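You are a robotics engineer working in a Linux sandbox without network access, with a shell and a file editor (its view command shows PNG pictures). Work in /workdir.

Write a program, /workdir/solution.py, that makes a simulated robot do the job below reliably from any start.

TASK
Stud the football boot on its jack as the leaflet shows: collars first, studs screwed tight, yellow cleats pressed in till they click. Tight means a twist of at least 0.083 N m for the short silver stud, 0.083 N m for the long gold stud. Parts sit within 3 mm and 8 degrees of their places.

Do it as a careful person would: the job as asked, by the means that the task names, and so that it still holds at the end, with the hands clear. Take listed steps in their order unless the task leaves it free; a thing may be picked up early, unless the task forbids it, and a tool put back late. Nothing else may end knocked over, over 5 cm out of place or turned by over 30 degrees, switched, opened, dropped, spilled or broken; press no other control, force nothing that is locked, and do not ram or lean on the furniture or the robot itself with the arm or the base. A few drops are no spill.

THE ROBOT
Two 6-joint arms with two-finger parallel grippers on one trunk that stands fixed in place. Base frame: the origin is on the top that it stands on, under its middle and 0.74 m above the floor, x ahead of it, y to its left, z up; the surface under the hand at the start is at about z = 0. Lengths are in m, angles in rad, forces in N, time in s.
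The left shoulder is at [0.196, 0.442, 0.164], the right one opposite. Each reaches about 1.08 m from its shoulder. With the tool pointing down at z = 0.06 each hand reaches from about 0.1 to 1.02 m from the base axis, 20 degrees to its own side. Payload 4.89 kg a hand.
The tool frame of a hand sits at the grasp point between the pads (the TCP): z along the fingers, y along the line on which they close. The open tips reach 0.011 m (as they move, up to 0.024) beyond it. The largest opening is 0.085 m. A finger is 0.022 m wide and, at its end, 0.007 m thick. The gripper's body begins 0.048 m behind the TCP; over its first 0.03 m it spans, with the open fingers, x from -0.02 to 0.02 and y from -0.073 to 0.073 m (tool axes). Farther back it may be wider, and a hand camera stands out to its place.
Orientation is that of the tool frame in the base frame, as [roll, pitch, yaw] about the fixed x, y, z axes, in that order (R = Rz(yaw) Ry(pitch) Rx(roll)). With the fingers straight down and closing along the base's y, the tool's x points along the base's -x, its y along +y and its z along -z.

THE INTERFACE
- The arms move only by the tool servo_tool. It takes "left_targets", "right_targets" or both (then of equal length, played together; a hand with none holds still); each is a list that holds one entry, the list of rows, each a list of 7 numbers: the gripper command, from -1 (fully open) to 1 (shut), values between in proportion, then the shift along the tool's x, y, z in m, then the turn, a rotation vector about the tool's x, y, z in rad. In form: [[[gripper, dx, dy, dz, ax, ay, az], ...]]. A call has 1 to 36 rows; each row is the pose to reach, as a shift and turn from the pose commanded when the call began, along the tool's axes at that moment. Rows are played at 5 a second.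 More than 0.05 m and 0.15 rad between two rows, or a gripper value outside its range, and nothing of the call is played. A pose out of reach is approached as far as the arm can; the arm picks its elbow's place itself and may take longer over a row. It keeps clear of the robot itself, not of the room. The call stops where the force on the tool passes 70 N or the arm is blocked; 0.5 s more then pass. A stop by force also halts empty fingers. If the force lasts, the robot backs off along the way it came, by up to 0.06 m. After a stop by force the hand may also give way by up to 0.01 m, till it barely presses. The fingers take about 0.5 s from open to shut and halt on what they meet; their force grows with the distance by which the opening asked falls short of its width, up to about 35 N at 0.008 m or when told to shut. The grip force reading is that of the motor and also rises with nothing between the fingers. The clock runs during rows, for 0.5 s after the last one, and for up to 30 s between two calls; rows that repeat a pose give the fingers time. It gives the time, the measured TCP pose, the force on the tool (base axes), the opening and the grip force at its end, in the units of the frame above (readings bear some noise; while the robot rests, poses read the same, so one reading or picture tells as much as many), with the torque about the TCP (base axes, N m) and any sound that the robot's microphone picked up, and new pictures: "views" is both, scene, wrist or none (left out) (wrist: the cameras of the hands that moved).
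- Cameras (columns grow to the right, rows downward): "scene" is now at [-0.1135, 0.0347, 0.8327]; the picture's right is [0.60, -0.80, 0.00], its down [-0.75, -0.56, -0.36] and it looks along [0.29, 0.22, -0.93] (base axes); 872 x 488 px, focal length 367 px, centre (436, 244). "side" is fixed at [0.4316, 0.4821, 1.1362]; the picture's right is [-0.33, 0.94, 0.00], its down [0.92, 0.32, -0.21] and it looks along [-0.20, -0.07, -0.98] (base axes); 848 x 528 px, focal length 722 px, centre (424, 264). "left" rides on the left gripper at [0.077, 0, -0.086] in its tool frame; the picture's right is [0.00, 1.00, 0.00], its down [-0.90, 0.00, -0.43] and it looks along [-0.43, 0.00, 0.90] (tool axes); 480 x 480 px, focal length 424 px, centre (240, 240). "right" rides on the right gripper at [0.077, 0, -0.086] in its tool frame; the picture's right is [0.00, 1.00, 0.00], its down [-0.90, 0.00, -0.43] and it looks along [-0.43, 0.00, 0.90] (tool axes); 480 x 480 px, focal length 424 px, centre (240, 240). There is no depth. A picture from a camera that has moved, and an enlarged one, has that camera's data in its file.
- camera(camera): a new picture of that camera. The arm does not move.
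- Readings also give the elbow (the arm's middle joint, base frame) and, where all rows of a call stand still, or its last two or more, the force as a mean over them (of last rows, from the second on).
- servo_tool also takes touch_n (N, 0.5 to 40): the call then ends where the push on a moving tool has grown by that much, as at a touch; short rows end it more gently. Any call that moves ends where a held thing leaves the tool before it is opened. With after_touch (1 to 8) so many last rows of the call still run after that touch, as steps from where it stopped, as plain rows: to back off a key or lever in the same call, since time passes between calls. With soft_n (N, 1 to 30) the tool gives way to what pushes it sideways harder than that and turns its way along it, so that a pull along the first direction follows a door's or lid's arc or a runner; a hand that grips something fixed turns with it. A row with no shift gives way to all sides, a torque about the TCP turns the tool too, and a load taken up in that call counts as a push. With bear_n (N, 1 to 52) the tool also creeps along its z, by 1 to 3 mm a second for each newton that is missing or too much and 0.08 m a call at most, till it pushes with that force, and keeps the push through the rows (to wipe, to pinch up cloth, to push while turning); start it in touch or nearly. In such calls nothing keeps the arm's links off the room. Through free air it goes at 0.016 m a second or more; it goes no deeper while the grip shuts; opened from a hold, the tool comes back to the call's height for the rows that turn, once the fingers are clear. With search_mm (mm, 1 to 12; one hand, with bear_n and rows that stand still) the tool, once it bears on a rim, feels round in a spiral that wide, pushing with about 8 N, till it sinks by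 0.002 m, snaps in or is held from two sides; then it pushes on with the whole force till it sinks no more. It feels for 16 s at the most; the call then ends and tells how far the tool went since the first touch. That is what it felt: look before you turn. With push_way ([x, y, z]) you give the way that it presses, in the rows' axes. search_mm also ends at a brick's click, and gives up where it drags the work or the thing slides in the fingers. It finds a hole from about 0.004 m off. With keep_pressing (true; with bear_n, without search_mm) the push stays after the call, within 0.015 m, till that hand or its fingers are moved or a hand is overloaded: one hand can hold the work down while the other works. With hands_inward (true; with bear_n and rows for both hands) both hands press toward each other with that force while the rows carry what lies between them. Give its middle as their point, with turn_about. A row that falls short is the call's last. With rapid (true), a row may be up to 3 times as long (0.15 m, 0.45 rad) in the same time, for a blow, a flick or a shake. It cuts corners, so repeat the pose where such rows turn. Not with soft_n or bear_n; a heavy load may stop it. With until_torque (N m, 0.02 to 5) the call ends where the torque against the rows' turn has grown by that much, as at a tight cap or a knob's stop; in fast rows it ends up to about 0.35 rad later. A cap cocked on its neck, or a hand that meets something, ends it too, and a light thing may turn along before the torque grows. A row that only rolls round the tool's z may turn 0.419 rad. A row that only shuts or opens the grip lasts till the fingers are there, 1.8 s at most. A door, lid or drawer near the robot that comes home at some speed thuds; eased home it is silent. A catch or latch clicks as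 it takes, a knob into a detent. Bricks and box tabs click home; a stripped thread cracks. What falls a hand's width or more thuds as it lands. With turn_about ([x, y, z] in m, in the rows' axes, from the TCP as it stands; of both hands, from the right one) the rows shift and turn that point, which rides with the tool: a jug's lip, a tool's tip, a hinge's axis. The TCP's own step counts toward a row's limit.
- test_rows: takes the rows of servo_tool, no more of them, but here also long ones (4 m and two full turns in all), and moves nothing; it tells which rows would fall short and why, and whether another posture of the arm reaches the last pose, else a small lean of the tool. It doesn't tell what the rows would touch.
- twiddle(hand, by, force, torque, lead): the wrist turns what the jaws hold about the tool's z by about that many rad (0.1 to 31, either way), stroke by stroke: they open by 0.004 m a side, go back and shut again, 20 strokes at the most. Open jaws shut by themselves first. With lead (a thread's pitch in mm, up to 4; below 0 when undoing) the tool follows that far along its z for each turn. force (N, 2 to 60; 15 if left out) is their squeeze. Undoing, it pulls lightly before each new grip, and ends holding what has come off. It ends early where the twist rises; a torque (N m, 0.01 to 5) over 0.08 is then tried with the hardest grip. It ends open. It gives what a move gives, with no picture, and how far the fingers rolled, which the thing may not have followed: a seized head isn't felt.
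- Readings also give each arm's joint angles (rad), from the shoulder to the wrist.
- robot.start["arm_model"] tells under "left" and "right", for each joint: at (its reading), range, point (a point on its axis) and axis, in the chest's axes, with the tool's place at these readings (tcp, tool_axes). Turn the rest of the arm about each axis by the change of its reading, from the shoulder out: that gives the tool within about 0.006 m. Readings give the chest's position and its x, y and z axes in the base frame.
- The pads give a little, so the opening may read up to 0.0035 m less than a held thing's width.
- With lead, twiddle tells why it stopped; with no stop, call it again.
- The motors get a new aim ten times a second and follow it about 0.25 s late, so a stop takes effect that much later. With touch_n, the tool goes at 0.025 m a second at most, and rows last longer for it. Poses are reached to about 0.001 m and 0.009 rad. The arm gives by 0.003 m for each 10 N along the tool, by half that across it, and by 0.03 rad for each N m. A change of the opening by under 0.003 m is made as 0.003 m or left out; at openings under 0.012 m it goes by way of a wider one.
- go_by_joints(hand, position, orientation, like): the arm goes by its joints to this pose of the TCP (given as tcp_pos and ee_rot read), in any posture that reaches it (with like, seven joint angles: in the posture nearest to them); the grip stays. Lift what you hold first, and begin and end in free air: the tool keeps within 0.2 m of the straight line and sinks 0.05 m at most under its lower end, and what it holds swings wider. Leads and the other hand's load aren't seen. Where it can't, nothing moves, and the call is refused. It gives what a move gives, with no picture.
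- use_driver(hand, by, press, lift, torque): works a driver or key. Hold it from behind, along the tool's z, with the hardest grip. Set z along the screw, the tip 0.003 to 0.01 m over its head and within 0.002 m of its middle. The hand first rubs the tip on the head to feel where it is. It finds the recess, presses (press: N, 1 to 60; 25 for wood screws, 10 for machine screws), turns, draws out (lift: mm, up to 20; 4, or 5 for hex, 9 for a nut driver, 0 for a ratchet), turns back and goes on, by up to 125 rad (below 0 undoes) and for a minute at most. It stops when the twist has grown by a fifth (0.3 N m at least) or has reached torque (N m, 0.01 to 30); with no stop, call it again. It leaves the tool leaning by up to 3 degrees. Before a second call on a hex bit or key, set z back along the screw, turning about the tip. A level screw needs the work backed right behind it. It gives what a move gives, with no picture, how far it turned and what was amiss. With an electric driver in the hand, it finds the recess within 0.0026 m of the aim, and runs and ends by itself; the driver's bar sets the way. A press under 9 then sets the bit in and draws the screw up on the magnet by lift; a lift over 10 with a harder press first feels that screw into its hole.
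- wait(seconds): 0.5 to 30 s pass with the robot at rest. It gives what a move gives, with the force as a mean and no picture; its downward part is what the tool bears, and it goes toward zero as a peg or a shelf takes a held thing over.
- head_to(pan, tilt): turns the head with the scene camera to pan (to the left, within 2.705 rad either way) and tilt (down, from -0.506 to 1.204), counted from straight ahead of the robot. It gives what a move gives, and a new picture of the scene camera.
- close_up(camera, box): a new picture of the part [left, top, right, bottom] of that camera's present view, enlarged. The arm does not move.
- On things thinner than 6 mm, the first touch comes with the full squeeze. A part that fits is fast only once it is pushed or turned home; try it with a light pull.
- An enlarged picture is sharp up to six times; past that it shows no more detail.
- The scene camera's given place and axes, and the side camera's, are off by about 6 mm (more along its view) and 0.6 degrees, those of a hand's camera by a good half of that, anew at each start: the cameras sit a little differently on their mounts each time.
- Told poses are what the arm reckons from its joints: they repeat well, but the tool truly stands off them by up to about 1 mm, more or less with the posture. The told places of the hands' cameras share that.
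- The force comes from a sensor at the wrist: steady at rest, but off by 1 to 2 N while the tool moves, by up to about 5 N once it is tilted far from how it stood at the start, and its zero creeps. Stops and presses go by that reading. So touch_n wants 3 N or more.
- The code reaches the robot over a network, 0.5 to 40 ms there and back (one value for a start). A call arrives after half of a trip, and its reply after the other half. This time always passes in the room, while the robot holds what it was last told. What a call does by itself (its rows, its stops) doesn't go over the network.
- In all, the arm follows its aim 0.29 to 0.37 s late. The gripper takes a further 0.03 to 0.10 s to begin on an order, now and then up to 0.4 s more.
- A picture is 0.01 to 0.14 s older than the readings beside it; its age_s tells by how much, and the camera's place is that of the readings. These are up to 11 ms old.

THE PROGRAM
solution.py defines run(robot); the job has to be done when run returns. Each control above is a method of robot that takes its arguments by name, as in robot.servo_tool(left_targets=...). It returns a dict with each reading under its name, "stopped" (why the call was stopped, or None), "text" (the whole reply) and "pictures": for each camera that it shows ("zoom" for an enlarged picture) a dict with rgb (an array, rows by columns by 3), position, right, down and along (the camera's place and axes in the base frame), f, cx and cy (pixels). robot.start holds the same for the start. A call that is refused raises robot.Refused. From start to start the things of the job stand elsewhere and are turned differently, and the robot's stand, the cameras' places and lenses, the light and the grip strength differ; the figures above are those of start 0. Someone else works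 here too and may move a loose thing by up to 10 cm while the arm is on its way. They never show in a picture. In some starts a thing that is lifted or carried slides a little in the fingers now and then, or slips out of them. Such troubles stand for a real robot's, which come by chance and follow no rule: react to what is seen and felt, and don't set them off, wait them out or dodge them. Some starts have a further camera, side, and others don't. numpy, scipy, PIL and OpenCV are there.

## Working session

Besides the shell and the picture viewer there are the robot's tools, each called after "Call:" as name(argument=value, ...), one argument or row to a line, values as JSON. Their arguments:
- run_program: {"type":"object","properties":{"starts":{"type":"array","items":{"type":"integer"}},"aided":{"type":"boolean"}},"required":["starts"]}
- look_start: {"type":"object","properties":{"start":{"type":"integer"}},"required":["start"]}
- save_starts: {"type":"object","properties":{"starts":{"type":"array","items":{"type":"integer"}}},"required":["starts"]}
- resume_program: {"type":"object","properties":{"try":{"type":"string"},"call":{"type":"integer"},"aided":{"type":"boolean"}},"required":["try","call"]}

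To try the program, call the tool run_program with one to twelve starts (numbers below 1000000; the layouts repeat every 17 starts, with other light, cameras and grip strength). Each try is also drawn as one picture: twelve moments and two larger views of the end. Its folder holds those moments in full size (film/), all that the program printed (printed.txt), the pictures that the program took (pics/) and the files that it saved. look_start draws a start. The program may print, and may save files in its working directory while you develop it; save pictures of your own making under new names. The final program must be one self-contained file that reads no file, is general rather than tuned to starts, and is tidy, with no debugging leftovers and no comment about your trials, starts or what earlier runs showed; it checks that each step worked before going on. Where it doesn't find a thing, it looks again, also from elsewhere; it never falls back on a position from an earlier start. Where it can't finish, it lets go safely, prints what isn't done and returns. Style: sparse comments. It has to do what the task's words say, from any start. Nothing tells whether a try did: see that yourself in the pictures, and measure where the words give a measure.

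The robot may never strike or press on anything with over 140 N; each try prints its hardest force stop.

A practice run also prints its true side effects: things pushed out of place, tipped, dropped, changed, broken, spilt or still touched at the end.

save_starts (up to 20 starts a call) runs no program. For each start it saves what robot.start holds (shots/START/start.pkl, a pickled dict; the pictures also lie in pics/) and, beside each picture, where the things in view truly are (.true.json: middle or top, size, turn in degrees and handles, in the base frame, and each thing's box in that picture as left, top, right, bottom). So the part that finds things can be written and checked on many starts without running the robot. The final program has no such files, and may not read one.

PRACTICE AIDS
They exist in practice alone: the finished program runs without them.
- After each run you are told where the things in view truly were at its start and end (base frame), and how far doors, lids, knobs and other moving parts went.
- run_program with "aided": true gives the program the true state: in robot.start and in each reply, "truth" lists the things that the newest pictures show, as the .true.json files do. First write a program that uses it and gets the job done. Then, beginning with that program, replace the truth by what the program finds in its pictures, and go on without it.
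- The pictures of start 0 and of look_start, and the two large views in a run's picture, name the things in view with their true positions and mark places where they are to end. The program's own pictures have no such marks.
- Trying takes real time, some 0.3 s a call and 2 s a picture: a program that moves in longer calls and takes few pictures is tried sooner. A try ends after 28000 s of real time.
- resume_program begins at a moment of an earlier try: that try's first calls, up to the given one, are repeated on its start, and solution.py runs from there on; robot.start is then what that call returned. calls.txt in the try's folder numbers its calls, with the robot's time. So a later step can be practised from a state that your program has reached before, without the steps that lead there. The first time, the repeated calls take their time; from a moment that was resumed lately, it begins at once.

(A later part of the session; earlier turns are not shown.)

```bash
cd /workdir/lib; cat d_space.py e_fixtures.py f_hand.py
```

```text
# --------------------------------------------------------------- obstacles

WAYS = unit(np.array([d for d in itertools.product(range(-2, 3), repeat=3) if np.gcd.reduce(d) == 1], float))
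FAR = 0.03


class Block:
    """A convex obstacle: the hull of some corners, grown by a margin."""

    def __init__(self, corners, T=np.eye(4), margin=0.0):
        hull = ConvexHull(corners)
        corners = apply(T, hull.points[hull.vertices])
        normals = np.unique(np.vstack([WAYS, hull.equations[:, :3]]).round(4), axis=0) @ T[:3, :3].T
        self.normals, self.offsets = np.float32(normals.T), np.float32((corners @ normals.T).max(0) + margin)
        self.low, self.high = corners.min(0) - margin, corners.max(0) + margin

    def distance(self, points):
        return (np.float32(points) @ self.normals - self.offsets).max(-1)

    def hides(self, points, eye):
        hidden, rays, middle = np.zeros(len(points), bool), points - eye, (self.low + self.high) / 2 - eye
        share = (rays @ middle / (rays * rays).sum(1)).clip(0, 1)
        near = norm(share[:, None] * rays - middle, axis=1) < norm(self.high - self.low) / 2
        start, end = np.float32(points[near]) @ self.normals - self.offsets, np.float32(eye) @ self.normals - self.offsets
        t, entering = start / (start - end + np.float32(1e-12)), end < start
        hidden[near] = np.where(entering, t, 0).max(1).clip(0) < np.where(entering, 1, t).min(1).clip(None, 1)
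        return hidden


def box(x, y, z):
    return np.array(list(itertools.product(x, y, z)), float) * MM


def drum(radius, low, high, n=12):
    return np.vstack([ring(radius, low, n), ring(radius, high, n)]) * MM


def rod(a, b, radius):
    return Block(np.vstack([end + radius * WAYS[::3] for end in (a, b)]), margin=0.1 * radius)


def room(blocks, balls):
    """For each set of balls (n, m, 4): its least clearance, and how crowded it is."""
    least, crowding = np.full(len(balls), FAR), np.zeros(len(balls))
    points, radii = balls[..., :3], balls[..., 3]
    low, high = points - radii[..., None] - FAR, points + radii[..., None] + FAR
    lowest, highest = low.min((0, 1)), high.max((0, 1))
    for block in blocks:
        if (lowest > block.high).any() or (highest < block.low).any():
            continue
        near = ((low < block.high) & (high > block.low)).all(-1)
        clear = np.full(near.shape, FAR)
        clear[near] = block.distance(points[near]) - radii[near]
        least = np.minimum(least, clear.min(1))
        for group in (clear[:, :PAD_BALLS], clear[:, PAD_BALLS:]):
            crowding += np.exp(-group.min(1).clip(0) / (4 * MM))
    return least, crowding


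def tip_of(width):
    """How far the fingertips reach beyond the TCP at this opening."""
    return np.sqrt(0.057 ** 2 - (width / 2 - 0.0054) ** 2) - 0.0326


def finger_blocks(T, width):
    w, tip = width / 2 / MM, tip_of(width) / MM
    pad = box((-11, 11), (w + 0.3, w + 7), (tip - 38, tip - 0.5))
    rest = np.vstack([box((-7.5, 7.5), (w + 7, w + 13.5), [tip - 6]), box((-12, 12), (w, w + 32), [tip - 42]),
                      box((-18, 18), (w - 12, w + 45), [tip - 75])])
    return [Block(corners * (1, side, 1), T) for corners in (pad, rest) for side in (1, -1)]


def arm_blocks(name, T, margin=0.0):
    chain = forward(name, np.nan_to_num(joints(name, [T])))[1][0]
    links = ((0, 0.07), (1, 0.075), (2, 0.055), (3, 0.055), (4, 0.055))
    shoulder = rod(chain[0], SHOULDER * MIRROR[name][:3], 0.08 + margin)
    return [shoulder, *[rod(chain[i], chain[i + 1], r + margin) for i, r in links]]


def idle_blocks(name, T):
    return arm_blocks(name, T, 0.025) + [Block(box((-60, 110), (-80, 80), (-240, 25)), T, 0.025)]


PAD_BALLS = 40


def gripper_balls(width):
    """The gripper as balls (x, y, z, radius) in the tool frame, the pads first."""
    w, tip = width / 2 / MM, tip_of(width) / MM
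    pad = [(x, w + y, tip, 0) for x in (-11, 0, 11) for y in (0, 7)] + [(x, w + 3.5, tip - 8, 0) for x in (-11, 11)]
    pad += [(x, w + 3.5, tip - z, 3.8) for x in (-7.2, 0, 7.2) for z in (3.8, 12, 22, 32)]
    side = [(x, w + 13.5, tip - 6, 0.5) for x in (-7.5, 7.5)]
    side += [(0, w + 6 + 18 * t, tip - 14 - 35 * t, 8.5) for t in np.linspace(0, 1, 5)]
    side += [(0, (w + 24) * (1 - t) + (56 + 0.2 * w) * t, -26 - 42 * t, 11) for t in np.linspace(0.2, 1, 5)]
    side += [(x, (w + 6) * (1 - t) + 12 * t, tip - 64 - 20 * t, 12) for x in (-8, 8) for t in (0, 1)]
    side += [(0, 27, -78, 22), (-46, 8, -90, 12), (-46, 8, -112, 12), (-55, 17, -80, 2), (18, 17, -106, 16),
             (-18, 17, -106, 16)]
    middle = [(0, 0, -76, 24), (81, 0, -98, 26), (50, 0, -112, 20), (0, 0, -120, 40), (0, 0, -150, 42)]
    flip = np.array([1, -1, 1, 1])
    return np.vstack([pad, pad * flip, side, side * flip, middle]) * MM


# Link, place along it and radius: four balls for the wrist, nine for the arm and two for the shoulder.
LINK_BALLS = [(5, 0.6, 48), (5, 0, 62), (4, 0.5, 50), (4, 0, 62), (3, 0.5, 50), (3, 0, 62), (2, 0.75, 50), (2, 0.5, 50),
              (2, 0.25, 55), (1, 1, 70), (1, 0, 75), (0, 0.75, 65), (0, 0.5, 70), (0, 0.25, 72), (0, 0, 97)]


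def arm_balls(name, q, tool):
    """The tool's balls and the arm's, in the base frame, for joint angles (n, 6)."""
    T, chain = forward(name, np.nan_to_num(q))
    link, share, radius = np.array(LINK_BALLS).T
    link = link.astype(int)
    centres = np.concatenate([tool[:, :3] @ T[:, :3, :3].transpose(0, 2, 1) + T[:, None, :3, 3],
                              chain[:, link] + share[:, None] * (chain[:, link + 1] - chain[:, link])], 1)
    radii = np.broadcast_to(np.r_[tool[:, 3], radius * MM], centres.shape[:2])
    return np.dstack([centres, radii])


TABLE = Block(box((-900, 1500), (-1500, 1500), (-500, 0)))
TRUNK = [Block(drum(52, 0, 80)), Block(box((-140, 78), (-25, 25), (80, 108))),
         rod(np.array([0, 0, 0.1]), np.array([-0.08, 0, 0.85]), 0.03),
         *[Block(drum(80, 0, 235), pose(SHOULDER * MIRROR[name][:3] * [1, 1, 0])) for name in MIRROR]]


def arm_room(name, poses, tool, blocks):
    """Least clearance (negative where out of reach) and crowding of an arm at these tool poses."""
    q = joints(name, poses)
    balls = arm_balls(name, q, tool)
    least, crowding = room(blocks, balls[:, :-2])
    bulk, links = balls[:, np.flatnonzero(tool[:, 3] > 8 * MM), None], balls[:, None, -11:]
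    own = (norm(bulk[..., :3] - links[..., :3], axis=-1) - bulk[..., 3] - links[..., 3]).min((1, 2)) + 5 * MM
    free = joint_room(q)
    return (np.where(free > 0, np.minimum(least, own), -1.0),
            crowding + np.exp(-free.clip(0) / 0.05) + np.exp(-own.clip(0) / 0.01))


def line(A, B, step=0.04, angle=0.13):
    d, a = gap(A, B)
    n = max(1, int(np.ceil(max(d / step, a / angle))))
    return [between(A, B, (i + 1) / n) for i in range(n)]


def swing(name, A, B):
    """Poses from A to B with the joints moving evenly."""
    q = joints(name, [A, B])
    if np.isnan(q).any():
        return line(A, B)
    fine = forward(name, np.linspace(*q, 21))[0]
    d, a = np.max([gap(*pair) for pair in zip(fine, fine[1:])], 0)
    return [*forward(name, np.linspace(*q, int(20 * max(d / 0.044, a / 0.135)) + 2))[0][1:-1], B]


def back(T, distance):
    return T @ pose((0, 0, -distance))


def route(name, start, goal, tool, blocks):
    """A free way out from the start, across, and in to the goal. None if there is none."""
    def slack(poses, ends):
        """0 or more where the room is ample, -1 where it is the least that will do."""
        ample = np.min([c + 0.15 * gap(np.array(poses), end)[0] for end, c in ends], 0).clip(None, 0.02)
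        return ((arm_room(name, poses, tool, blocks)[0] - ample) / (0.8 * ample.clip(0) + 2 * MM)).min()

    def exits(T, end):
        found = [(0.0, [T])]
        for distance, height in itertools.product((0, 0.03, 0.06, 0.11), (0, 0.1, 0.2, 0.3, 0.42)):
            B = back(T, distance)
            if height > B[2, 3] + 0.03 or distance > height:
                up = shifted(B, max(height - B[2, 3], 0) * Z)
                poses = [T, *line(T, B, 0.02), *line(B, up)]
                found.append((slack(poses, [end]), poses))
        return [way for way in found if way[0] > -1]

    ends = list(zip((start, goal), arm_room(name, [start, goal], tool, blocks)[0].clip(-0.1)))
    pairs = [(len(a) + len(b) + gap(a[-1], b[-1])[0] / 0.04, min(s, t), a, b)
             for s, a in exits(start, ends[0]) for t, b in exits(goal, ends[1])]
    best = (-1, None)
    for _, free, a, b in sorted(pairs, key=lambda pair: pair[0]):
        for across in (swing(name, a[-1], b[-1]), line(a[-1], b[-1])) if free > best[0] else ():
            halves = [between(P, Q, 0.5) for P, Q in zip([a[-1], *across], across)]
            least = min(free, slack(across + halves, ends))
            if least > best[0] and not (abs(np.diff(joints(name, [a[-1], *across]), axis=0)) > 0.4).any():
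                best = (least, [*a[1:], *across, *b[-2::-1]])
            if best[0] > -0.2:
                return best[1]
    return best[1]


# ---------------------------------------------------------------- fixtures
# Sizes in mm, in each fixture's own frame, which lies on the bench.

HOLDER_TOP, TRAY_TOP, PEG_TOP, SOLE, INSERT_TOP = 16, 8, 16, 118, 122.1
HOLES = [(x, y, HOLDER_TOP) for x in (-60, 0) for y in (-50, 0, 50)]
HOLDER_SLOTS = [(60, y, HOLDER_TOP) for y in (-25, 25)]
PEGS = [(x, y, PEG_TOP) for x in (-30, 30) for y in (-50, 0, 50)]
FRONT = [(-20.2, -86, SOLE), (22.8, -86, SOLE), (-26.2, -36.2, SOLE), (26.2, -36.2, SOLE)]
HEEL = [(-17.1, 74.2, SOLE), (17.1, 74.2, SOLE)]
SOLE_SLOTS = [(3.2, -116.3, SOLE), (0.9, -61.2, SOLE)]
# Sections of the boot from toe to heel: y, the sole's two edges, the lowest point.
LAST = np.array([(-136, 0, 9, 100), (-130, -9, 18, 88), (-120, -18, 25, 80), (-100, -29.5, 34.5, 70),
                 (-80, -37.5, 39.5, 64), (-60, -42, 42, 56), (-40, -42.5, 40.5, 49), (-20, -38, 34.5, 43),
                 (0, -33, 25.5, 37), (20, -30.5, 25, 37), (60, -30, 27.5, 38), (80, -27, 26, 38),
                 (100, -20.5, 20.5, 40), (110, -13, 13, 42), (115.5, -3, 3, 44)])
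BENCH = ((-0.05, 0.75), (-0.65, 0.75))
LEAFLET_HEIGHT, LEAFLET_DEPTH = 0.265, 0.193

HOLDER_RIM = Outline([oblong(180, 160, HOLDER_TOP)], 3, signed=False)
HOLDER_MARKS = Outline([ring(2.8, 0, 10) + p for p in HOLES] + [oblong(13, 5, 0) + p for p in HOLDER_SLOTS], 2)
TRAY_RIM = Outline([oblong(120, 160, TRAY_TOP)], 3, signed=False)
TRAY_MARKS = Outline([ring(3.5, 1, 10)[::-1] + (x, y, TRAY_TOP) for x in (-53, 53) for y in (-73, 73)], 2)
BOOT_RIM = Outline([[(b, y, SOLE) for y, _, b, _ in LAST] + [(a, y, SOLE) for y, a, _, _ in LAST[::-1]]], 3, signed=False)
BOOT_MARKS = Outline([ring(2.4, INSERT_TOP - SOLE, 10) + p for p in FRONT + HEEL] + [oblong(13, 5, 0) + p for p in SOLE_SLOTS], 2)
FIXTURES = ((HOLDER_RIM, HOLDER_MARKS), (TRAY_RIM, TRAY_MARKS), (BOOT_RIM, BOOT_MARKS))


def holder_blocks(T):
    return [Block(box((-90, 90), (-80, 80), (0, HOLDER_TOP)), T)]


def tray_blocks(T):
    pegs = [Block(drum(r, 0, z), T @ pose((x * MM, y * MM, 0))) for x, y, _ in PEGS for r, z in ((7, PEG_TOP), (3.5, 21))]
    return [Block(box((-60, 60), (-80, 80), (0, TRAY_TOP)), T), *pegs]


def boot_blocks(T):
    def section(y, a, b, low):
        waist, inset = 0.4 * SOLE + 0.6 * low, 0.2 * (b - a)
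        return [(a, y, SOLE), (b, y, SOLE), (a - 1, y, waist), (b + 1, y, waist), (a + inset, y, low), (b - inset, y, low)]

    upper = [Block(np.vstack([section(*s) for s in LAST[i:j]]) * MM, T) for i, j in ((0, 4), (3, 8), (7, 10), (9, 15))]
    bolts = [Block(drum(9, 0, 19), T @ pose((x * MM, y * MM, 0))) for x in (-35, 35) for y in (-30, 97)]
    return [*upper, *bolts, Block(box((-51, 51), (-45, 108), (0, 11)), T),
            Block(drum(25, 0, 45), T @ pose((0, 55 * MM, 0)))]


# ------------------------------------------------------------------- hands

OPEN, RISE = 0.085, 0.012
MOUNT = pose((0.077, 0, -0.086), turn(-0.4445 * Y) @ turn(90 * DEG * Z))
PARK = {'left': pose((0.36, 0.7, 0.52), down(0.5)), 'right': pose((0.36, -0.7, 0.52), down(-0.5))}
PARKED = {name: idle_blocks(name, T) for name, T in PARK.items()}


def pad_strips(inner, root, length):
    """The edges of the grey strips on the finger pads, as the hand's camera sees them."""
    outer = inner + 5.08
    strip = np.array([(11, outer, root + 0.8 * length), (11, outer, root), (11, inner, root), (11, inner, root + length)])
    return [strip, strip[::-1] * [1, -1, 1]]


def find_mount(pictures):
    """The camera's pose on the hand, from pictures of the two open fingers and of the shut ones."""
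    left, right, closed = (View(v.rgb, MOUNT, v.f, v.centre) for v in pictures)
    backs = [[(7.5, y + 1.4, 17), (7.5, y - 1.4, 17)] for y in (-9.1, 9.1)]
    wide, shut, ends = (Outline(lines, 0.25, closed=False) for lines in (
        pad_strips(44.3, -26.3, 34), pad_strips(0.77, -13.3, 14) + 2 * backs, backs))
    sights, middle = [(wide, left), (wide, right)], shut.points.mean(0)
    small, fits = closed.around(middle, 0.026, 0.2 * MM), []
    found = search(shut, [pose(unit(middle - small.eye) * k * MM) for k in range(-16, 17, 2)], small, 65)
    for (_, T, shift), roll in itertools.product(found, (-0.015, 0, 0.015)):
        T = shifted(T, small.T[:3, :2] @ shift * small.depth(apply(T, middle)) / small.f) @ pose(R=turn(roll * Z))
        T = refine([(shut, closed)], T, [3 * MM] * 3 + [0] * 3, reaches=(6, 4))
        T = refine([*sights, (shut, closed)], T, [3 * MM] * 3 + [0.01] * 3, reaches=(20, 12, 8, 5))
        T = refine(sights, T, [MM, MM, 0] + [0.005] * 3, reaches=(4, 3, 2))
        T = refine([(ends, closed)], T, [0, 0, 3 * MM, 0, 0, 0], reaches=(12, 6, 3))
        fits.append((min(match(shape, T, view) for shape, view in (*sights, (ends, closed))), inverse(T) @ MOUNT))
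    return max(fits, key=lambda fit: fit[0])


class Hand:
    def __init__(self, robot, name):
        self.robot, self.name, self.reading = robot, name, robot.start
        self.aim, self.opening, self.mount = self.at(), OPEN, MOUNT
        self.part = self.hold = self.source = None

    def read(self, key):
        return np.array(self.reading[f'{self.name}_{key}'], float)

    def width(self):
        return float(self.read('gripper_width').clip(0, OPEN))

    def at(self):
        return pose(self.read('tcp_pos'), Rotation.from_euler('xyz', self.read('ee_rot')).as_matrix())

    def play(self, poses, openings=None, **options):
        """Plays poses as rows; tells whether the touch or torque asked for ended them."""
        steps = list(zip(poses, openings or [self.opening] * len(poses)))
        while steps:
            count = next((i for i, (T, _) in enumerate(steps[:36]) if gap(self.aim, T)[1] > 2.9), 36)
            rows = [[1 - 2 * opening / OPEN, *D[:3, 3], *turn_of(D[:3, :3])]
                    for T, opening in steps[:count] for D in [inverse(self.aim) @ T]]
            try:
                self.reading = self.robot.servo_tool(**{f'{self.name}_targets': [np.array(rows).tolist()]}, **options)
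            except self.robot.Refused as refusal:
                raise Trouble(str(refusal)) from refusal
            (self.aim, self.opening), steps = steps[:count][-1], steps[count:]
            stopped = self.reading['stopped'] or ('out of reach' in self.reading['text'] and 'the arm fell short')
            if stopped:
                self.aim = self.at()
                if 'asked' not in stopped:
                    raise Trouble(stopped)
                return True
        return False

    def miss(self):
        """How far the tool is from its aim, where 1 is as far as it may be at rest in free air."""
        return max(np.divide(gap(self.aim, self.at()), (1.6 * MM, 0.015)))

    def move(self, poses):
        self.play([*poses, poses[-1]])
        if self.miss() > 1:
            self.play([self.aim] * 2)
        if (miss := self.miss()) > 1.2:
            self.aim = self.at()
            note('resync', miss)
        if miss > 3:
            raise Trouble('the arm was held up')

    def go(self, T, step=0.04):
        self.move(line(self.aim, T, step))

    def feel(self, T):
        """Goes slowly to a pose; tells whether something stopped it."""
        start, way = self.aim, (T - self.aim)[:3, 3]
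        touched = self.play([*line(start, T, 4 * MM), T], touch_n=7)
        if touched:
            self.aim = between(start, T, (self.aim - start)[:3, 3] @ way / (way @ way))
        return touched

    def bear(self, T):
        """Aims at a pose that may lie beyond a stop, and gives the upward force on the hand."""
        self.play([*line(self.aim, T, 4 * MM), T, T])
        return self.read('mean force')[2]

    def grip(self, opening):
        self.play([self.aim] * 3, [opening] * 3)

    def roll(self, angle, **options):
        """Rolls the tool about its own axis; tells whether a torque stopped it."""
        angles = np.linspace(0, angle, int(abs(angle) / 0.4) + 2)
        return self.play([self.aim @ pose(R=turn(a * Z)) for a in [*angles[1:], angle]], **options)

    def lift(self):
        self.go(shifted(self.aim, RISE * Z), 6 * MM)

    def clasp(self, width):
        self.play([self.aim] * 5, [width + 3 * MM] * 2 + [0] * 3)

    def empty(self):
        return self.width() < 3 * MM

    def look(self, box=None):
        """A picture of the hand's camera, or an enlarged part of it."""
        if box is None:
            reply = self.robot.camera(camera=self.name)
        else:
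            reply = self.robot.close_up(camera=self.name, box=[float(b) for b in box])
        picture, T = next(iter(reply['pictures'].values())), self.at()
        return View(np.ascontiguousarray(picture['rgb']), T @ self.mount, picture['f'],
                    (picture['cx'] - 0.5, picture['cy'] - 0.5), finger_blocks(T, self.width()))

    def zoom(self, points, border):
        """An enlarged picture that shows these points with a border round them."""
        view, points = View(None, self.at() @ self.mount, 423.83, (240, 240)), np.atleast_2d(points)
        uv = view.project(points)
        half = np.clip(np.ptp(uv, axis=0).max() / 2 + border * view.f / view.depth(points).min(), 40, 240)
        middle = np.clip((uv.min(0) + uv.max(0)) / 2, half, 480 - half)
        return self.look(np.rint([*(middle - half), *(middle + half)]))

    def calibrate(self):
        self.grip(0)
        closed = self.look((160, 265, 320, 425))
        self.grip(OPEN)
        quality, mount = find_mount([self.look((0, 275, 170, 445)), self.look((310, 275, 480, 445)), closed])
        if quality > 0.6:
            self.mount = mount

    def balls(self):
        """The gripper and what it holds, as balls in the tool frame."""
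        balls = gripper_balls(self.width())
        if self.part is None:
            return balls
        corners = apply(self.hold, self.part.kind.shape.corners[::5])
        return np.vstack([balls, np.c_[corners, np.full(len(corners), 2 * MM)]])
```

```bash
cd /workdir/lib; cat g_survey.py h_bench.py i_plans.py
```

```text
# ------------------------------------------------------------------ survey

def ground(x_range, y_range, step, z=0.0):
    x, y = np.meshgrid(np.arange(*x_range, step), np.arange(*y_range, step), indexing='ij')
    return np.float32(np.dstack([x, y, np.full(x.shape, z)]))


def visible(view, grid, screens=(), stride=5):
    """Which points of a grid the view shows, judged coarsely and with a margin."""
    coarse = grid[::stride, ::stride]
    seen = view.sees(coarse.reshape(-1, 3), 3, screens).reshape(coarse.shape[:2])
    seen = ndimage.binary_erosion(seen, border_value=1)
    return seen[np.ix_(*[np.minimum((np.arange(n) + stride // 2) // stride, m - 1) for n, m in zip(grid.shape, seen.shape)])]


def mosaic(views, grid, measure, screens=()):
    """A measure of the pictures laid on a grid, as a mean over the views that show each point."""
    total, count = 0, 0
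    for view in views:
        seen = visible(view, grid, screens)[..., None]
        total, count = total + measure(sample(view.rgb, view.project(grid))) * seen, count + seen
    return total / np.float32(np.maximum(count, 1))


def edge_ways(rgb):
    """Edges as complex numbers: twice their angle, and a strength of 0 to 1."""
    du, dv = gradients(rgb)
    doubled = ((dv + 1j * du) ** 2).sum(-1, keepdims=True)
    return doubled / (abs(doubled) + 0.02 * np.sqrt(abs(doubled)) + 1e-9)


def find_fixture(views, rim, details):
    """The pose of a fixture from the rim of its top face, and how well that shows."""
    step = 2 * MM
    grid = ground(*BENCH, step, rim.points[0, 2])
    field = fft.fft2(ndimage.gaussian_filter(mosaic(views, grid, edge_ways)[..., 0], 1.3))
    found = []
    for yaw in np.arange(0, 360, 3) * DEG:
        R, template = turn(yaw * Z), np.zeros(field.shape, np.complex64)
        np.add.at(template, tuple(np.rint(rim.points @ R.T / step).astype(int).T[:2]),
                  -(rim.tangents @ R.T @ [1, 1j, 0]) ** 2)
        score = fft.ifft2(field * fft.fft2(template).conj()).real
        found.append((score.max(), pose(grid.reshape(-1, 3)[score.argmax()] * [1, 1, 0], R)))
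    starts, fits = [], []
    for _, T in sorted(found, key=lambda f: -f[0]):
        if len(starts) < 5 and all(d > 0.02 or a > 0.3 for d, a in (gap(T, P) for P in starts)):
            starts.append(T)
            near = [v for v in views if v.sees(apply(T, rim.points[::10])).mean() > 0.6]
            sights = [(shape, view) for view in near for shape in (rim, details)]
            T = refine(sights[::2], T, [5 * MM, 5 * MM, 0, 0, 0, 0.05], reaches=(4, 3))
            T = refine(sights, T, [3 * MM, 3 * MM, 0, 0, 0, 0.02], reaches=(3, 2))
            T = refine(sights[1::2], T, [MM, MM, 0, 0, 0, 0.005], reaches=(2, 2))
            fits.append((np.mean([match(shape, T, view) for shape, view in sights] or 0), T))
    return max(fits, key=lambda fit: fit[0])


def relief(view, others):
    """Points on the edges in a picture, placed in space by two neighbouring views."""
    def detail(v):
        grey = tones(v.rgb, 0.8)[..., 0]
        return grey - cv2.GaussianBlur(grey, (0, 0), 2.4)

    def patch(image):
        return cv2.GaussianBlur(image, (0, 0), 2.0)[v, u]

    mine, theirs = detail(view), [detail(other) for other in others]
    v, u = np.nonzero((abs(mine) > 0.025) & (np.indices(mine.shape).sum(0) % 2 == 0))
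    corners, top, energy = np.float32([[0, 0], [479, 0], [0, 479], [479, 479]]), view.eye[2], patch(mine * mine)
    levels = top - 1 / np.linspace(1 / (top + 0.03), 1 / (top - 0.3), 80)
    cost = np.zeros((len(levels), len(u)), np.float32)
    for (k, z), (other, image) in itertools.product(enumerate(levels), zip(others, theirs)):
        H = cv2.getPerspectiveTransform(corners, np.float32(other.project(view.on_level(corners, z))))
        warped = cv2.warpPerspective(image, H, mine.shape, flags=cv2.INTER_LINEAR | cv2.WARP_INVERSE_MAP)
        cost[k] += patch((mine - warped) ** 2) / (energy + patch(warped * warped) + 1e-5) / len(others)
    k = cost[1:-1].argmin(0) + 1
    low, best, high = (cost[k + d, np.arange(len(k))] for d in (-1, 0, 1))
    rival = np.where(abs(np.arange(len(levels))[:, None] - k) > 3, cost, 9).min(0)
    k = k + np.clip(0.5 * (low - high) / np.maximum(low + high - 2 * best, 1e-6), -0.5, 0.5)
    points = view.on_level(np.c_[u, v], np.interp(k, np.arange(len(levels)), levels)[:, None])
    points = points[(best < 0.15) & (rival > 2 * best + 0.08)]
    return points[view.sees(points)]


def clumps(points, cell, least):
    """Groups of points that hang together."""
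    if len(points) < least:
        return []
    index = np.int32((points - points.min(0)) / cell)
    count = np.zeros(index.max(0) + 1, int)
    np.add.at(count, tuple(index.T), 1)
    labels = ndimage.label(count >= 3, np.ones((3, 3, 3)))[0][tuple(index.T)]
    return [points[labels == k] for k in np.flatnonzero(np.bincount(labels) >= least) if k]


def leaflet_block(points):
    """The tent whose front face runs through most of these points."""
    trios = points[np.random.default_rng(0).integers(len(points), size=(150, 3))]
    normals = unit(np.cross(trios[:, 1] - trios[:, 0], trios[:, 2] - trios[:, 0]) + 1e-12)
    face = points[max((abs((points - a) @ n) < 3 * MM for a, n in zip(trios[:, 0], normals)), key=np.sum)]
    middle = face.mean(0)
    normal = np.linalg.eigh(np.cov(face.T))[1][:, 0]
    normal *= np.sign(normal[2])
    if not 0.15 < normal[2] < 0.6:
        return None
    T = pose(middle * [1, 1, 0], turn(np.arctan2(normal[1], normal[0]) * Z))
    face = apply(inverse(T), points[abs((points - middle) @ normal) < 6 * MM])
    slope, top = normal[2] / norm(normal[:2]), max(LEAFLET_HEIGHT, np.quantile(face[:, 2], 0.99))
    ridge = slope * (middle[2] - top)
    section = [(slope * middle[2], 0), (ridge, top), (min(slope * middle[2] - LEAFLET_DEPTH, ridge), 0)]
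    return Block([(x, y, z) for x, z in section for y in np.quantile(face[:, 1], (0.002, 0.998))], T, 3 * MM)


def other_things(clouds, known):
    """Blocks for whatever else stands on the bench, and for the wall behind the leaflets."""
    def outside(points, blocks):
        return points[np.min([b.distance(points) for b in blocks], 0) > 0.012]

    clouds = [outside(cloud[cloud[:, 2] > 0.012], known) for cloud in clouds]
    tall = [c for c in clumps(np.vstack([cloud[cloud[:, 2] > 0.05] for cloud in clouds]), 0.025, 200)
            if np.ptp(c[:, :2], axis=0).max() > 0.1]
    tents = [tent for tent in map(leaflet_block, tall) if tent]
    wall = max([tent.high[0] for tent in tents] or [BENCH[0][1]]) / MM
    tents.append(Block(box((wall, wall + 300), (-1500, 1500), (0, 1500))))
    clouds = [outside(cloud, tents) for cloud in clouds]
    agreed = [cloud[cKDTree(np.vstack(clouds[:i] + clouds[i + 1:])).query(cloud)[0] < 4 * MM]
              for i, cloud in enumerate(clouds)]
    things = [c for c in clumps(np.vstack(agreed), 0.012, 25)
              if np.quantile(c[:, 2], 0.7) > 0.019 and (np.ptp(c[:, :2], axis=0).max() > 0.035 or c[:, 2].max() > 0.045)]
    return tents + [Block(np.vstack([c, c * [1, 1, 0]]), margin=5 * MM) for c in things]


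def fence(y, side):
    """A block for what may stand beyond the part of the bench that was surveyed."""
    return Block([(x, y + far, z) for x, z in ((0.13, 0), (0.25, 0.28), (1, 0.28), (1, 0)) for far in (0, side)])


def part_signs(rgb):
    """How much each place looks like a small bright-edged, a yellow or a red thing."""
    du, dv = gradients(rgb)
    a, b, c = (cv2.GaussianBlur((p * q).sum(-1), (0, 0), 4.5) for p, q in ((du, du), (du, dv), (dv, dv)))
    _, red, yellow = tones(rgb, 3.0).transpose(2, 0, 1)
    red, yellow = (image - cv2.blur(image, (61, 61)) for image in (red, yellow))
    return np.dstack([np.sqrt(abs((a + c) / 2 - np.hypot((a - c) / 2, b))), yellow - red.clip(0), red])


# ------------------------------------------------------------------- bench

HOLE = Outline([ring(2.8, 0)], 0.4)
SLOT = Outline([oblong(13, 5, 0)], 0.4)
BORE = Outline([ring(2.65, INSERT_TOP - SOLE)], 0.4)


class Seat:
    """A place for a part, and the mark that shows where it is."""

    def __init__(self, fixture, point, kinds, mark, below=None):
        self.T, self.kinds, self.mark, self.below = fixture @ pose(np.array(point) * MM), kinds, mark, below
        self.yaws = np.arange(0, 360, 180 if CLEAT in kinds else 15) * DEG
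        self.fast = False

    def poses(self):
        return [self.T @ pose(R=turn(yaw * Z)) for yaw in self.yaws]


class Bench:
    """What is known of the things on the bench."""

    def __init__(self, holder, tray, boot):
        self.holder, self.tray, self.boot = holder, tray, boot
        self.parts, self.others, self.blanks = [], [], []
        plate, pegs, last = holder_blocks(holder), tray_blocks(tray), boot_blocks(boot)
        self.fixtures, self.upper = [*plate, *pegs, *last], last[:4]
        self.tops = [*plate, pegs[0], *pegs[1::2], last[-2], *self.upper]
        self.inserts = [Block(drum(4.6, 0, 4.1) + np.array(p) * MM, boot) for p in FRONT + HEEL]
        self.stands = ([Seat(holder, p, (SILVER, GOLD), HOLE) for p in HOLES]
                       + [Seat(holder, p, (CLEAT,), SLOT) for p in HOLDER_SLOTS])
        collars = [Seat(boot, p, (COLLAR,), BORE) for p in FRONT + HEEL]
        studs = [Seat(boot, p + 7 * Z, (SILVER if p in FRONT else GOLD,), BORE, below)
                 for p, below in zip(FRONT + HEEL, collars)]
        self.seats = collars + studs + [Seat(boot, p, (CLEAT,), SLOT) for p in SOLE_SLOTS]

    def blocks(self, without=None):
        return [*TRUNK, *self.fixtures, *self.inserts, *self.others,
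                *[part.block() for part in self.parts if part is not without]]

    def below(self, points):
        """The points let down on the top under each."""
        levels = np.zeros(points.shape[:-1])
        for top in self.tops:
            z, near = top.high[2], ((points > top.low) & (points < top.high))[..., :2].all(-1)
            over = np.array(near & (points[..., 2] > z - 0.02))
            over[over] = top.distance(points[over] * [1, 1, 0] + (z - MM) * Z) < 0
            levels = np.where(over, np.maximum(levels, z), levels)
        return points * [1, 1, 0] + levels[..., None] * Z

    def free_points(self, part):
        """Points on and round the holder where a part can be laid."""
        grid = np.r_[-0.2, -0.15, -0.065:0.07:0.043, 0.15, 0.2]
        points = self.below(apply(self.holder, np.array([(x, y, 0.02) for x in grid for y in grid])))
        balls = np.c_[points + 0.03 * Z, np.full(len(points), 0.026)][:, None].repeat(PAD_BALLS + 1, 1)
        free = (room(self.blocks(part), balls)[0] > 0) & (points[:, 0] > 0.12) & (points[:, 2] < 0.02)
        return [p for p in points[free] if all(norm(seat.T[:3, 3] - p) > 0.015 for seat in self.stands)]

    def on(self, seat):
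        return next((part for part in self.parts if part.seat is seat), None)

    def vacant(self, seat, without=None):
        return all(part is without or part.seat is not None and part.seat is not seat
                   or norm(part.middle() - seat.T[:3, 3]) > 0.022 for part in self.parts)

    def missing(self):
        return [kind for kind in KINDS if sum(part.kind is kind for part in self.parts) < kind.count]

    def spots(self, views):
        """Places that may hold a part, as (likelihood, point, kinds)."""
        found = []
        sole = np.r_[np.min([b.low for b in self.upper], 0), np.max([b.high for b in self.upper], 0)]
        for grid, screens in ((ground(*BENCH, 1.25 * MM, 0.02), self.others + self.upper),
                              (ground(sole[[0, 3]], sole[[1, 4]], 1.25 * MM, SOLE * MM), [])):
            grid = np.float32(self.below(grid) + 6 * MM * Z)
            signs = mosaic(views, grid, part_signs, screens)
            for sign, kinds, usual in zip(signs.transpose(2, 0, 1), ((SILVER, GOLD), (GOLD, CLEAT), (COLLAR,)),
                                          (0.08, 0.15, 0.3)):
                peaks = (sign == ndimage.maximum_filter(sign, 11)) & (sign > 0.2 * usual)
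                points, likelihood = grid[peaks].astype(float), sign[peaks] / usual
                if kinds[0] is not COLLAR:
                    likelihood *= np.where(points[:, 2] > 0.01, 0.55, 1)
                    likelihood /= np.maximum(norm(points - self.holder[:3, 3], axis=1) / 0.35, 1) ** 2
                found += [(s, p, kinds) for s, p in zip(likelihood, points) if screens or p[2] > 0.1]
        return found

    def identify(self, view, spot):
        """The part that a picture shows at a spot, if any."""
        fits = []
        for kind in KINDS:
            seats = [seat for seat in self.stands + self.seats
                     if kind in seat.kinds and kind is not COLLAR and norm(seat.T[:3, 3] - spot) < 0.02]
            for seat in (None, *seats):
                poses = [kind.laid(R, self.below(spot)) for R in kind.rests]
                if seat:
                    poses = [shifted(T, 3 * MM * Z * bool(seat.below)) for T in seat.poses()[:4]]
                part = Part(kind, locate(kind.shape, poses, view, 0.002 if seat else 0.011, kind.spread)[1], seat)
                if part.shows(view) and (kind in (COLLAR, CLEAT) or abs(part.T[2, 2]) > 0.9 or part.threaded(view)):
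                    fits.append((evidence(kind.shape, part.T, view.around(spot, 0.035, 0.3 * MM)), part))
        if not fits:
            return None
        part = max(fits, key=lambda fit: fit[0])[1]
        rise = self.below(part.middle())[2] - self.below(spot)[2]
        if part.seat is None:
            part.T = pose(view.on_level(view.project(part.T[:3, 3]), part.T[2, 3] + rise), part.T[:3, :3])
        return part

    def floor(self, part):
        """The level that the fingertips have to stay above at a part."""
        lowest = part.T[2, 3] if part.seat else apply(part.T, part.kind.shape.corners)[:, 2].min()
        return max(lowest, self.below(part.middle())[2])


# ------------------------------------------------------------------ grasps

CLEAR, PLAY, STANDOFF = 1.3 * MM, 8 * MM, 45 * MM
TILTS = np.arange(-50, 66, 5) * DEG
Goal = namedtuple('Goal', 'T floor seat cost', defaults=[0])
Plan = namedtuple('Plan', 'cost hand grasp width')


def holds(part, floor, jaw, goal, tilts):
    """Tool poses in the part's frame, with the pads on its core and above the top both here and at its goal."""
    kind, span, found = part.kind, part.kind.shape.corners @ jaw, []
    core = kind.core if part.T[2, 2] > -0.5 else kind.core.max() - kind.core
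    centre, half, sideways = core.mean() * Z, np.ptp(core) / 2, (np.ptp(span) + PLAY) / 2 + 7 * MM
    centre = centre + jaw * ((span.min() + span.max()) / 2 - centre @ jaw)
    depth, slide = (a.ravel() * MM for a in np.meshgrid(np.arange(0, 9, 0.25), np.arange(-10, 10.1, 0.5)))
    x, tipping = unit(np.cross(goal.T[2, :3], jaw) + 1e-9), part.T[2, :3] @ goal.T[2, :3] < 0.7
    drop = 1.5 * MM if not tipping else max(0.7 * kind.depth, 5 * MM) if goal.seat else 7 * MM
    for tilt in tilts:
        R = np.c_[x, jaw, np.cross(x, jaw)] @ turn(tilt * Y)
        if R[:, 2] @ part.T[2, :3] > -0.4 or tipping and goal.seat and tilt > 0.55:
            continue
        tips = centre + depth[:, None] * R[:, 2] + slide[:, None] * R[:, 0]
        here, there = (tips @ T[2, :3] + T[2, 3] - level - CLEAR - abs(T[2, :3] @ R[:, :2]) @ (11 * MM, sideways)
                       for T, level in ((part.T, floor), goal[:2]))
        cover = np.minimum(depth - half * abs(R[2, 2]), 11 * MM - abs(slide) - half * abs(R[2, 0]))
        cost = (2 * np.exp(-cover / (3 * MM)) + 0.2 * np.exp(-here.clip(0) / MM) + (there.clip(None, 0) / drop) ** 2
                + 30 * abs(slide) + 2 * tilt ** 2 * (not tipping))
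        cost[(here < 0) | (there < -drop) | (cover < MM)] = np.inf
        best = cost.argmin()
        if cost[best] < np.inf:
            found.append((cost[best], pose(tips[best] - tip_of(np.ptp(span)) * R[:, 2], R)))
    return found


def way_costs(name, tools, opening, blocks):
    """How awkward it is to come in to each tool pose and to leave it; infinite where there is no room."""
    balls = gripper_balls(opening)
    balls[PAD_BALLS:, 3] += 2.5 * MM
    costs = np.where(joint_room(joints(name, tools)) > 0, 3 * (tools[:, 1, 3] * MIRROR[name][1] - 0.15).clip(0), np.inf)
    for up, out, weight in ((0, 0, 1), (0, STANDOFF, 0.2), (RISE, STANDOFF, 0.2), (0, 0.02, 0.1), (RISE, 0, 0.1)):
        left = np.flatnonzero(costs < np.inf)
        if left.size:
            poses = tools[left]
            poses[:, :3, 3] += up * Z - out * poses[:, :3, 2]
            least, crowding = arm_room(name, poses, balls, blocks)
            costs[left] += np.where(least > 0.7 * MM, weight * crowding, np.inf)
    return costs


def view_costs(tools, point, blocks):
    """A cost for each tool pose at whose approach the camera can't see the point."""
    eyes = np.array([(back(T, STANDOFF) @ MOUNT)[:3, 3] for T in tools])
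    return 2.0 * np.any([block.hides(eyes, point) for block in blocks if block.high[2] > point[2] + 0.02], 0)


def release_pose(goal, grasp, opening):
    """The tool's pose for a goal, raised as far as the fingertips need, and by how much."""
    tool = goal.T @ grasp
    lowest = (apply(tool, gripper_balls(opening)[:PAD_BALLS, :3])[:, 2]).min()
    lift = max(goal.floor + CLEAR - lowest, 0)
    return shifted(tool, lift * Z), lift


def rough_jaws(part, step):
    """Lines every so many degrees from a lying part's axis on which it can be taken anyhow, in its own frame."""
    start = np.arctan2(part.T[1, 2], part.T[0, 2])
    return [part.T[:3, :3].T @ turn((start + yaw * DEG) * Z) @ turn(lean * DEG * Y)[:, 0]
            for yaw in range(0, 360, step) for lean in (0, -10, 10)]


def probes(tool):
    """The pose, and poses beside it, first those toward and away from the camera."""
    across = unit(tool[:3, 1] * [1, 1, 0])
    steps = ((0, 0), (1, 0), (-1, 0), (0, 1), (0, -1), (2, 0), (-2, 0), (1, 1), (-1, -1), (1, -1), (-1, 1), (3, 0), (-3, 0))
    return [shifted(tool, 1.3 * MM * (u * np.cross(Z, across) + v * across)) for u, v in steps]
```

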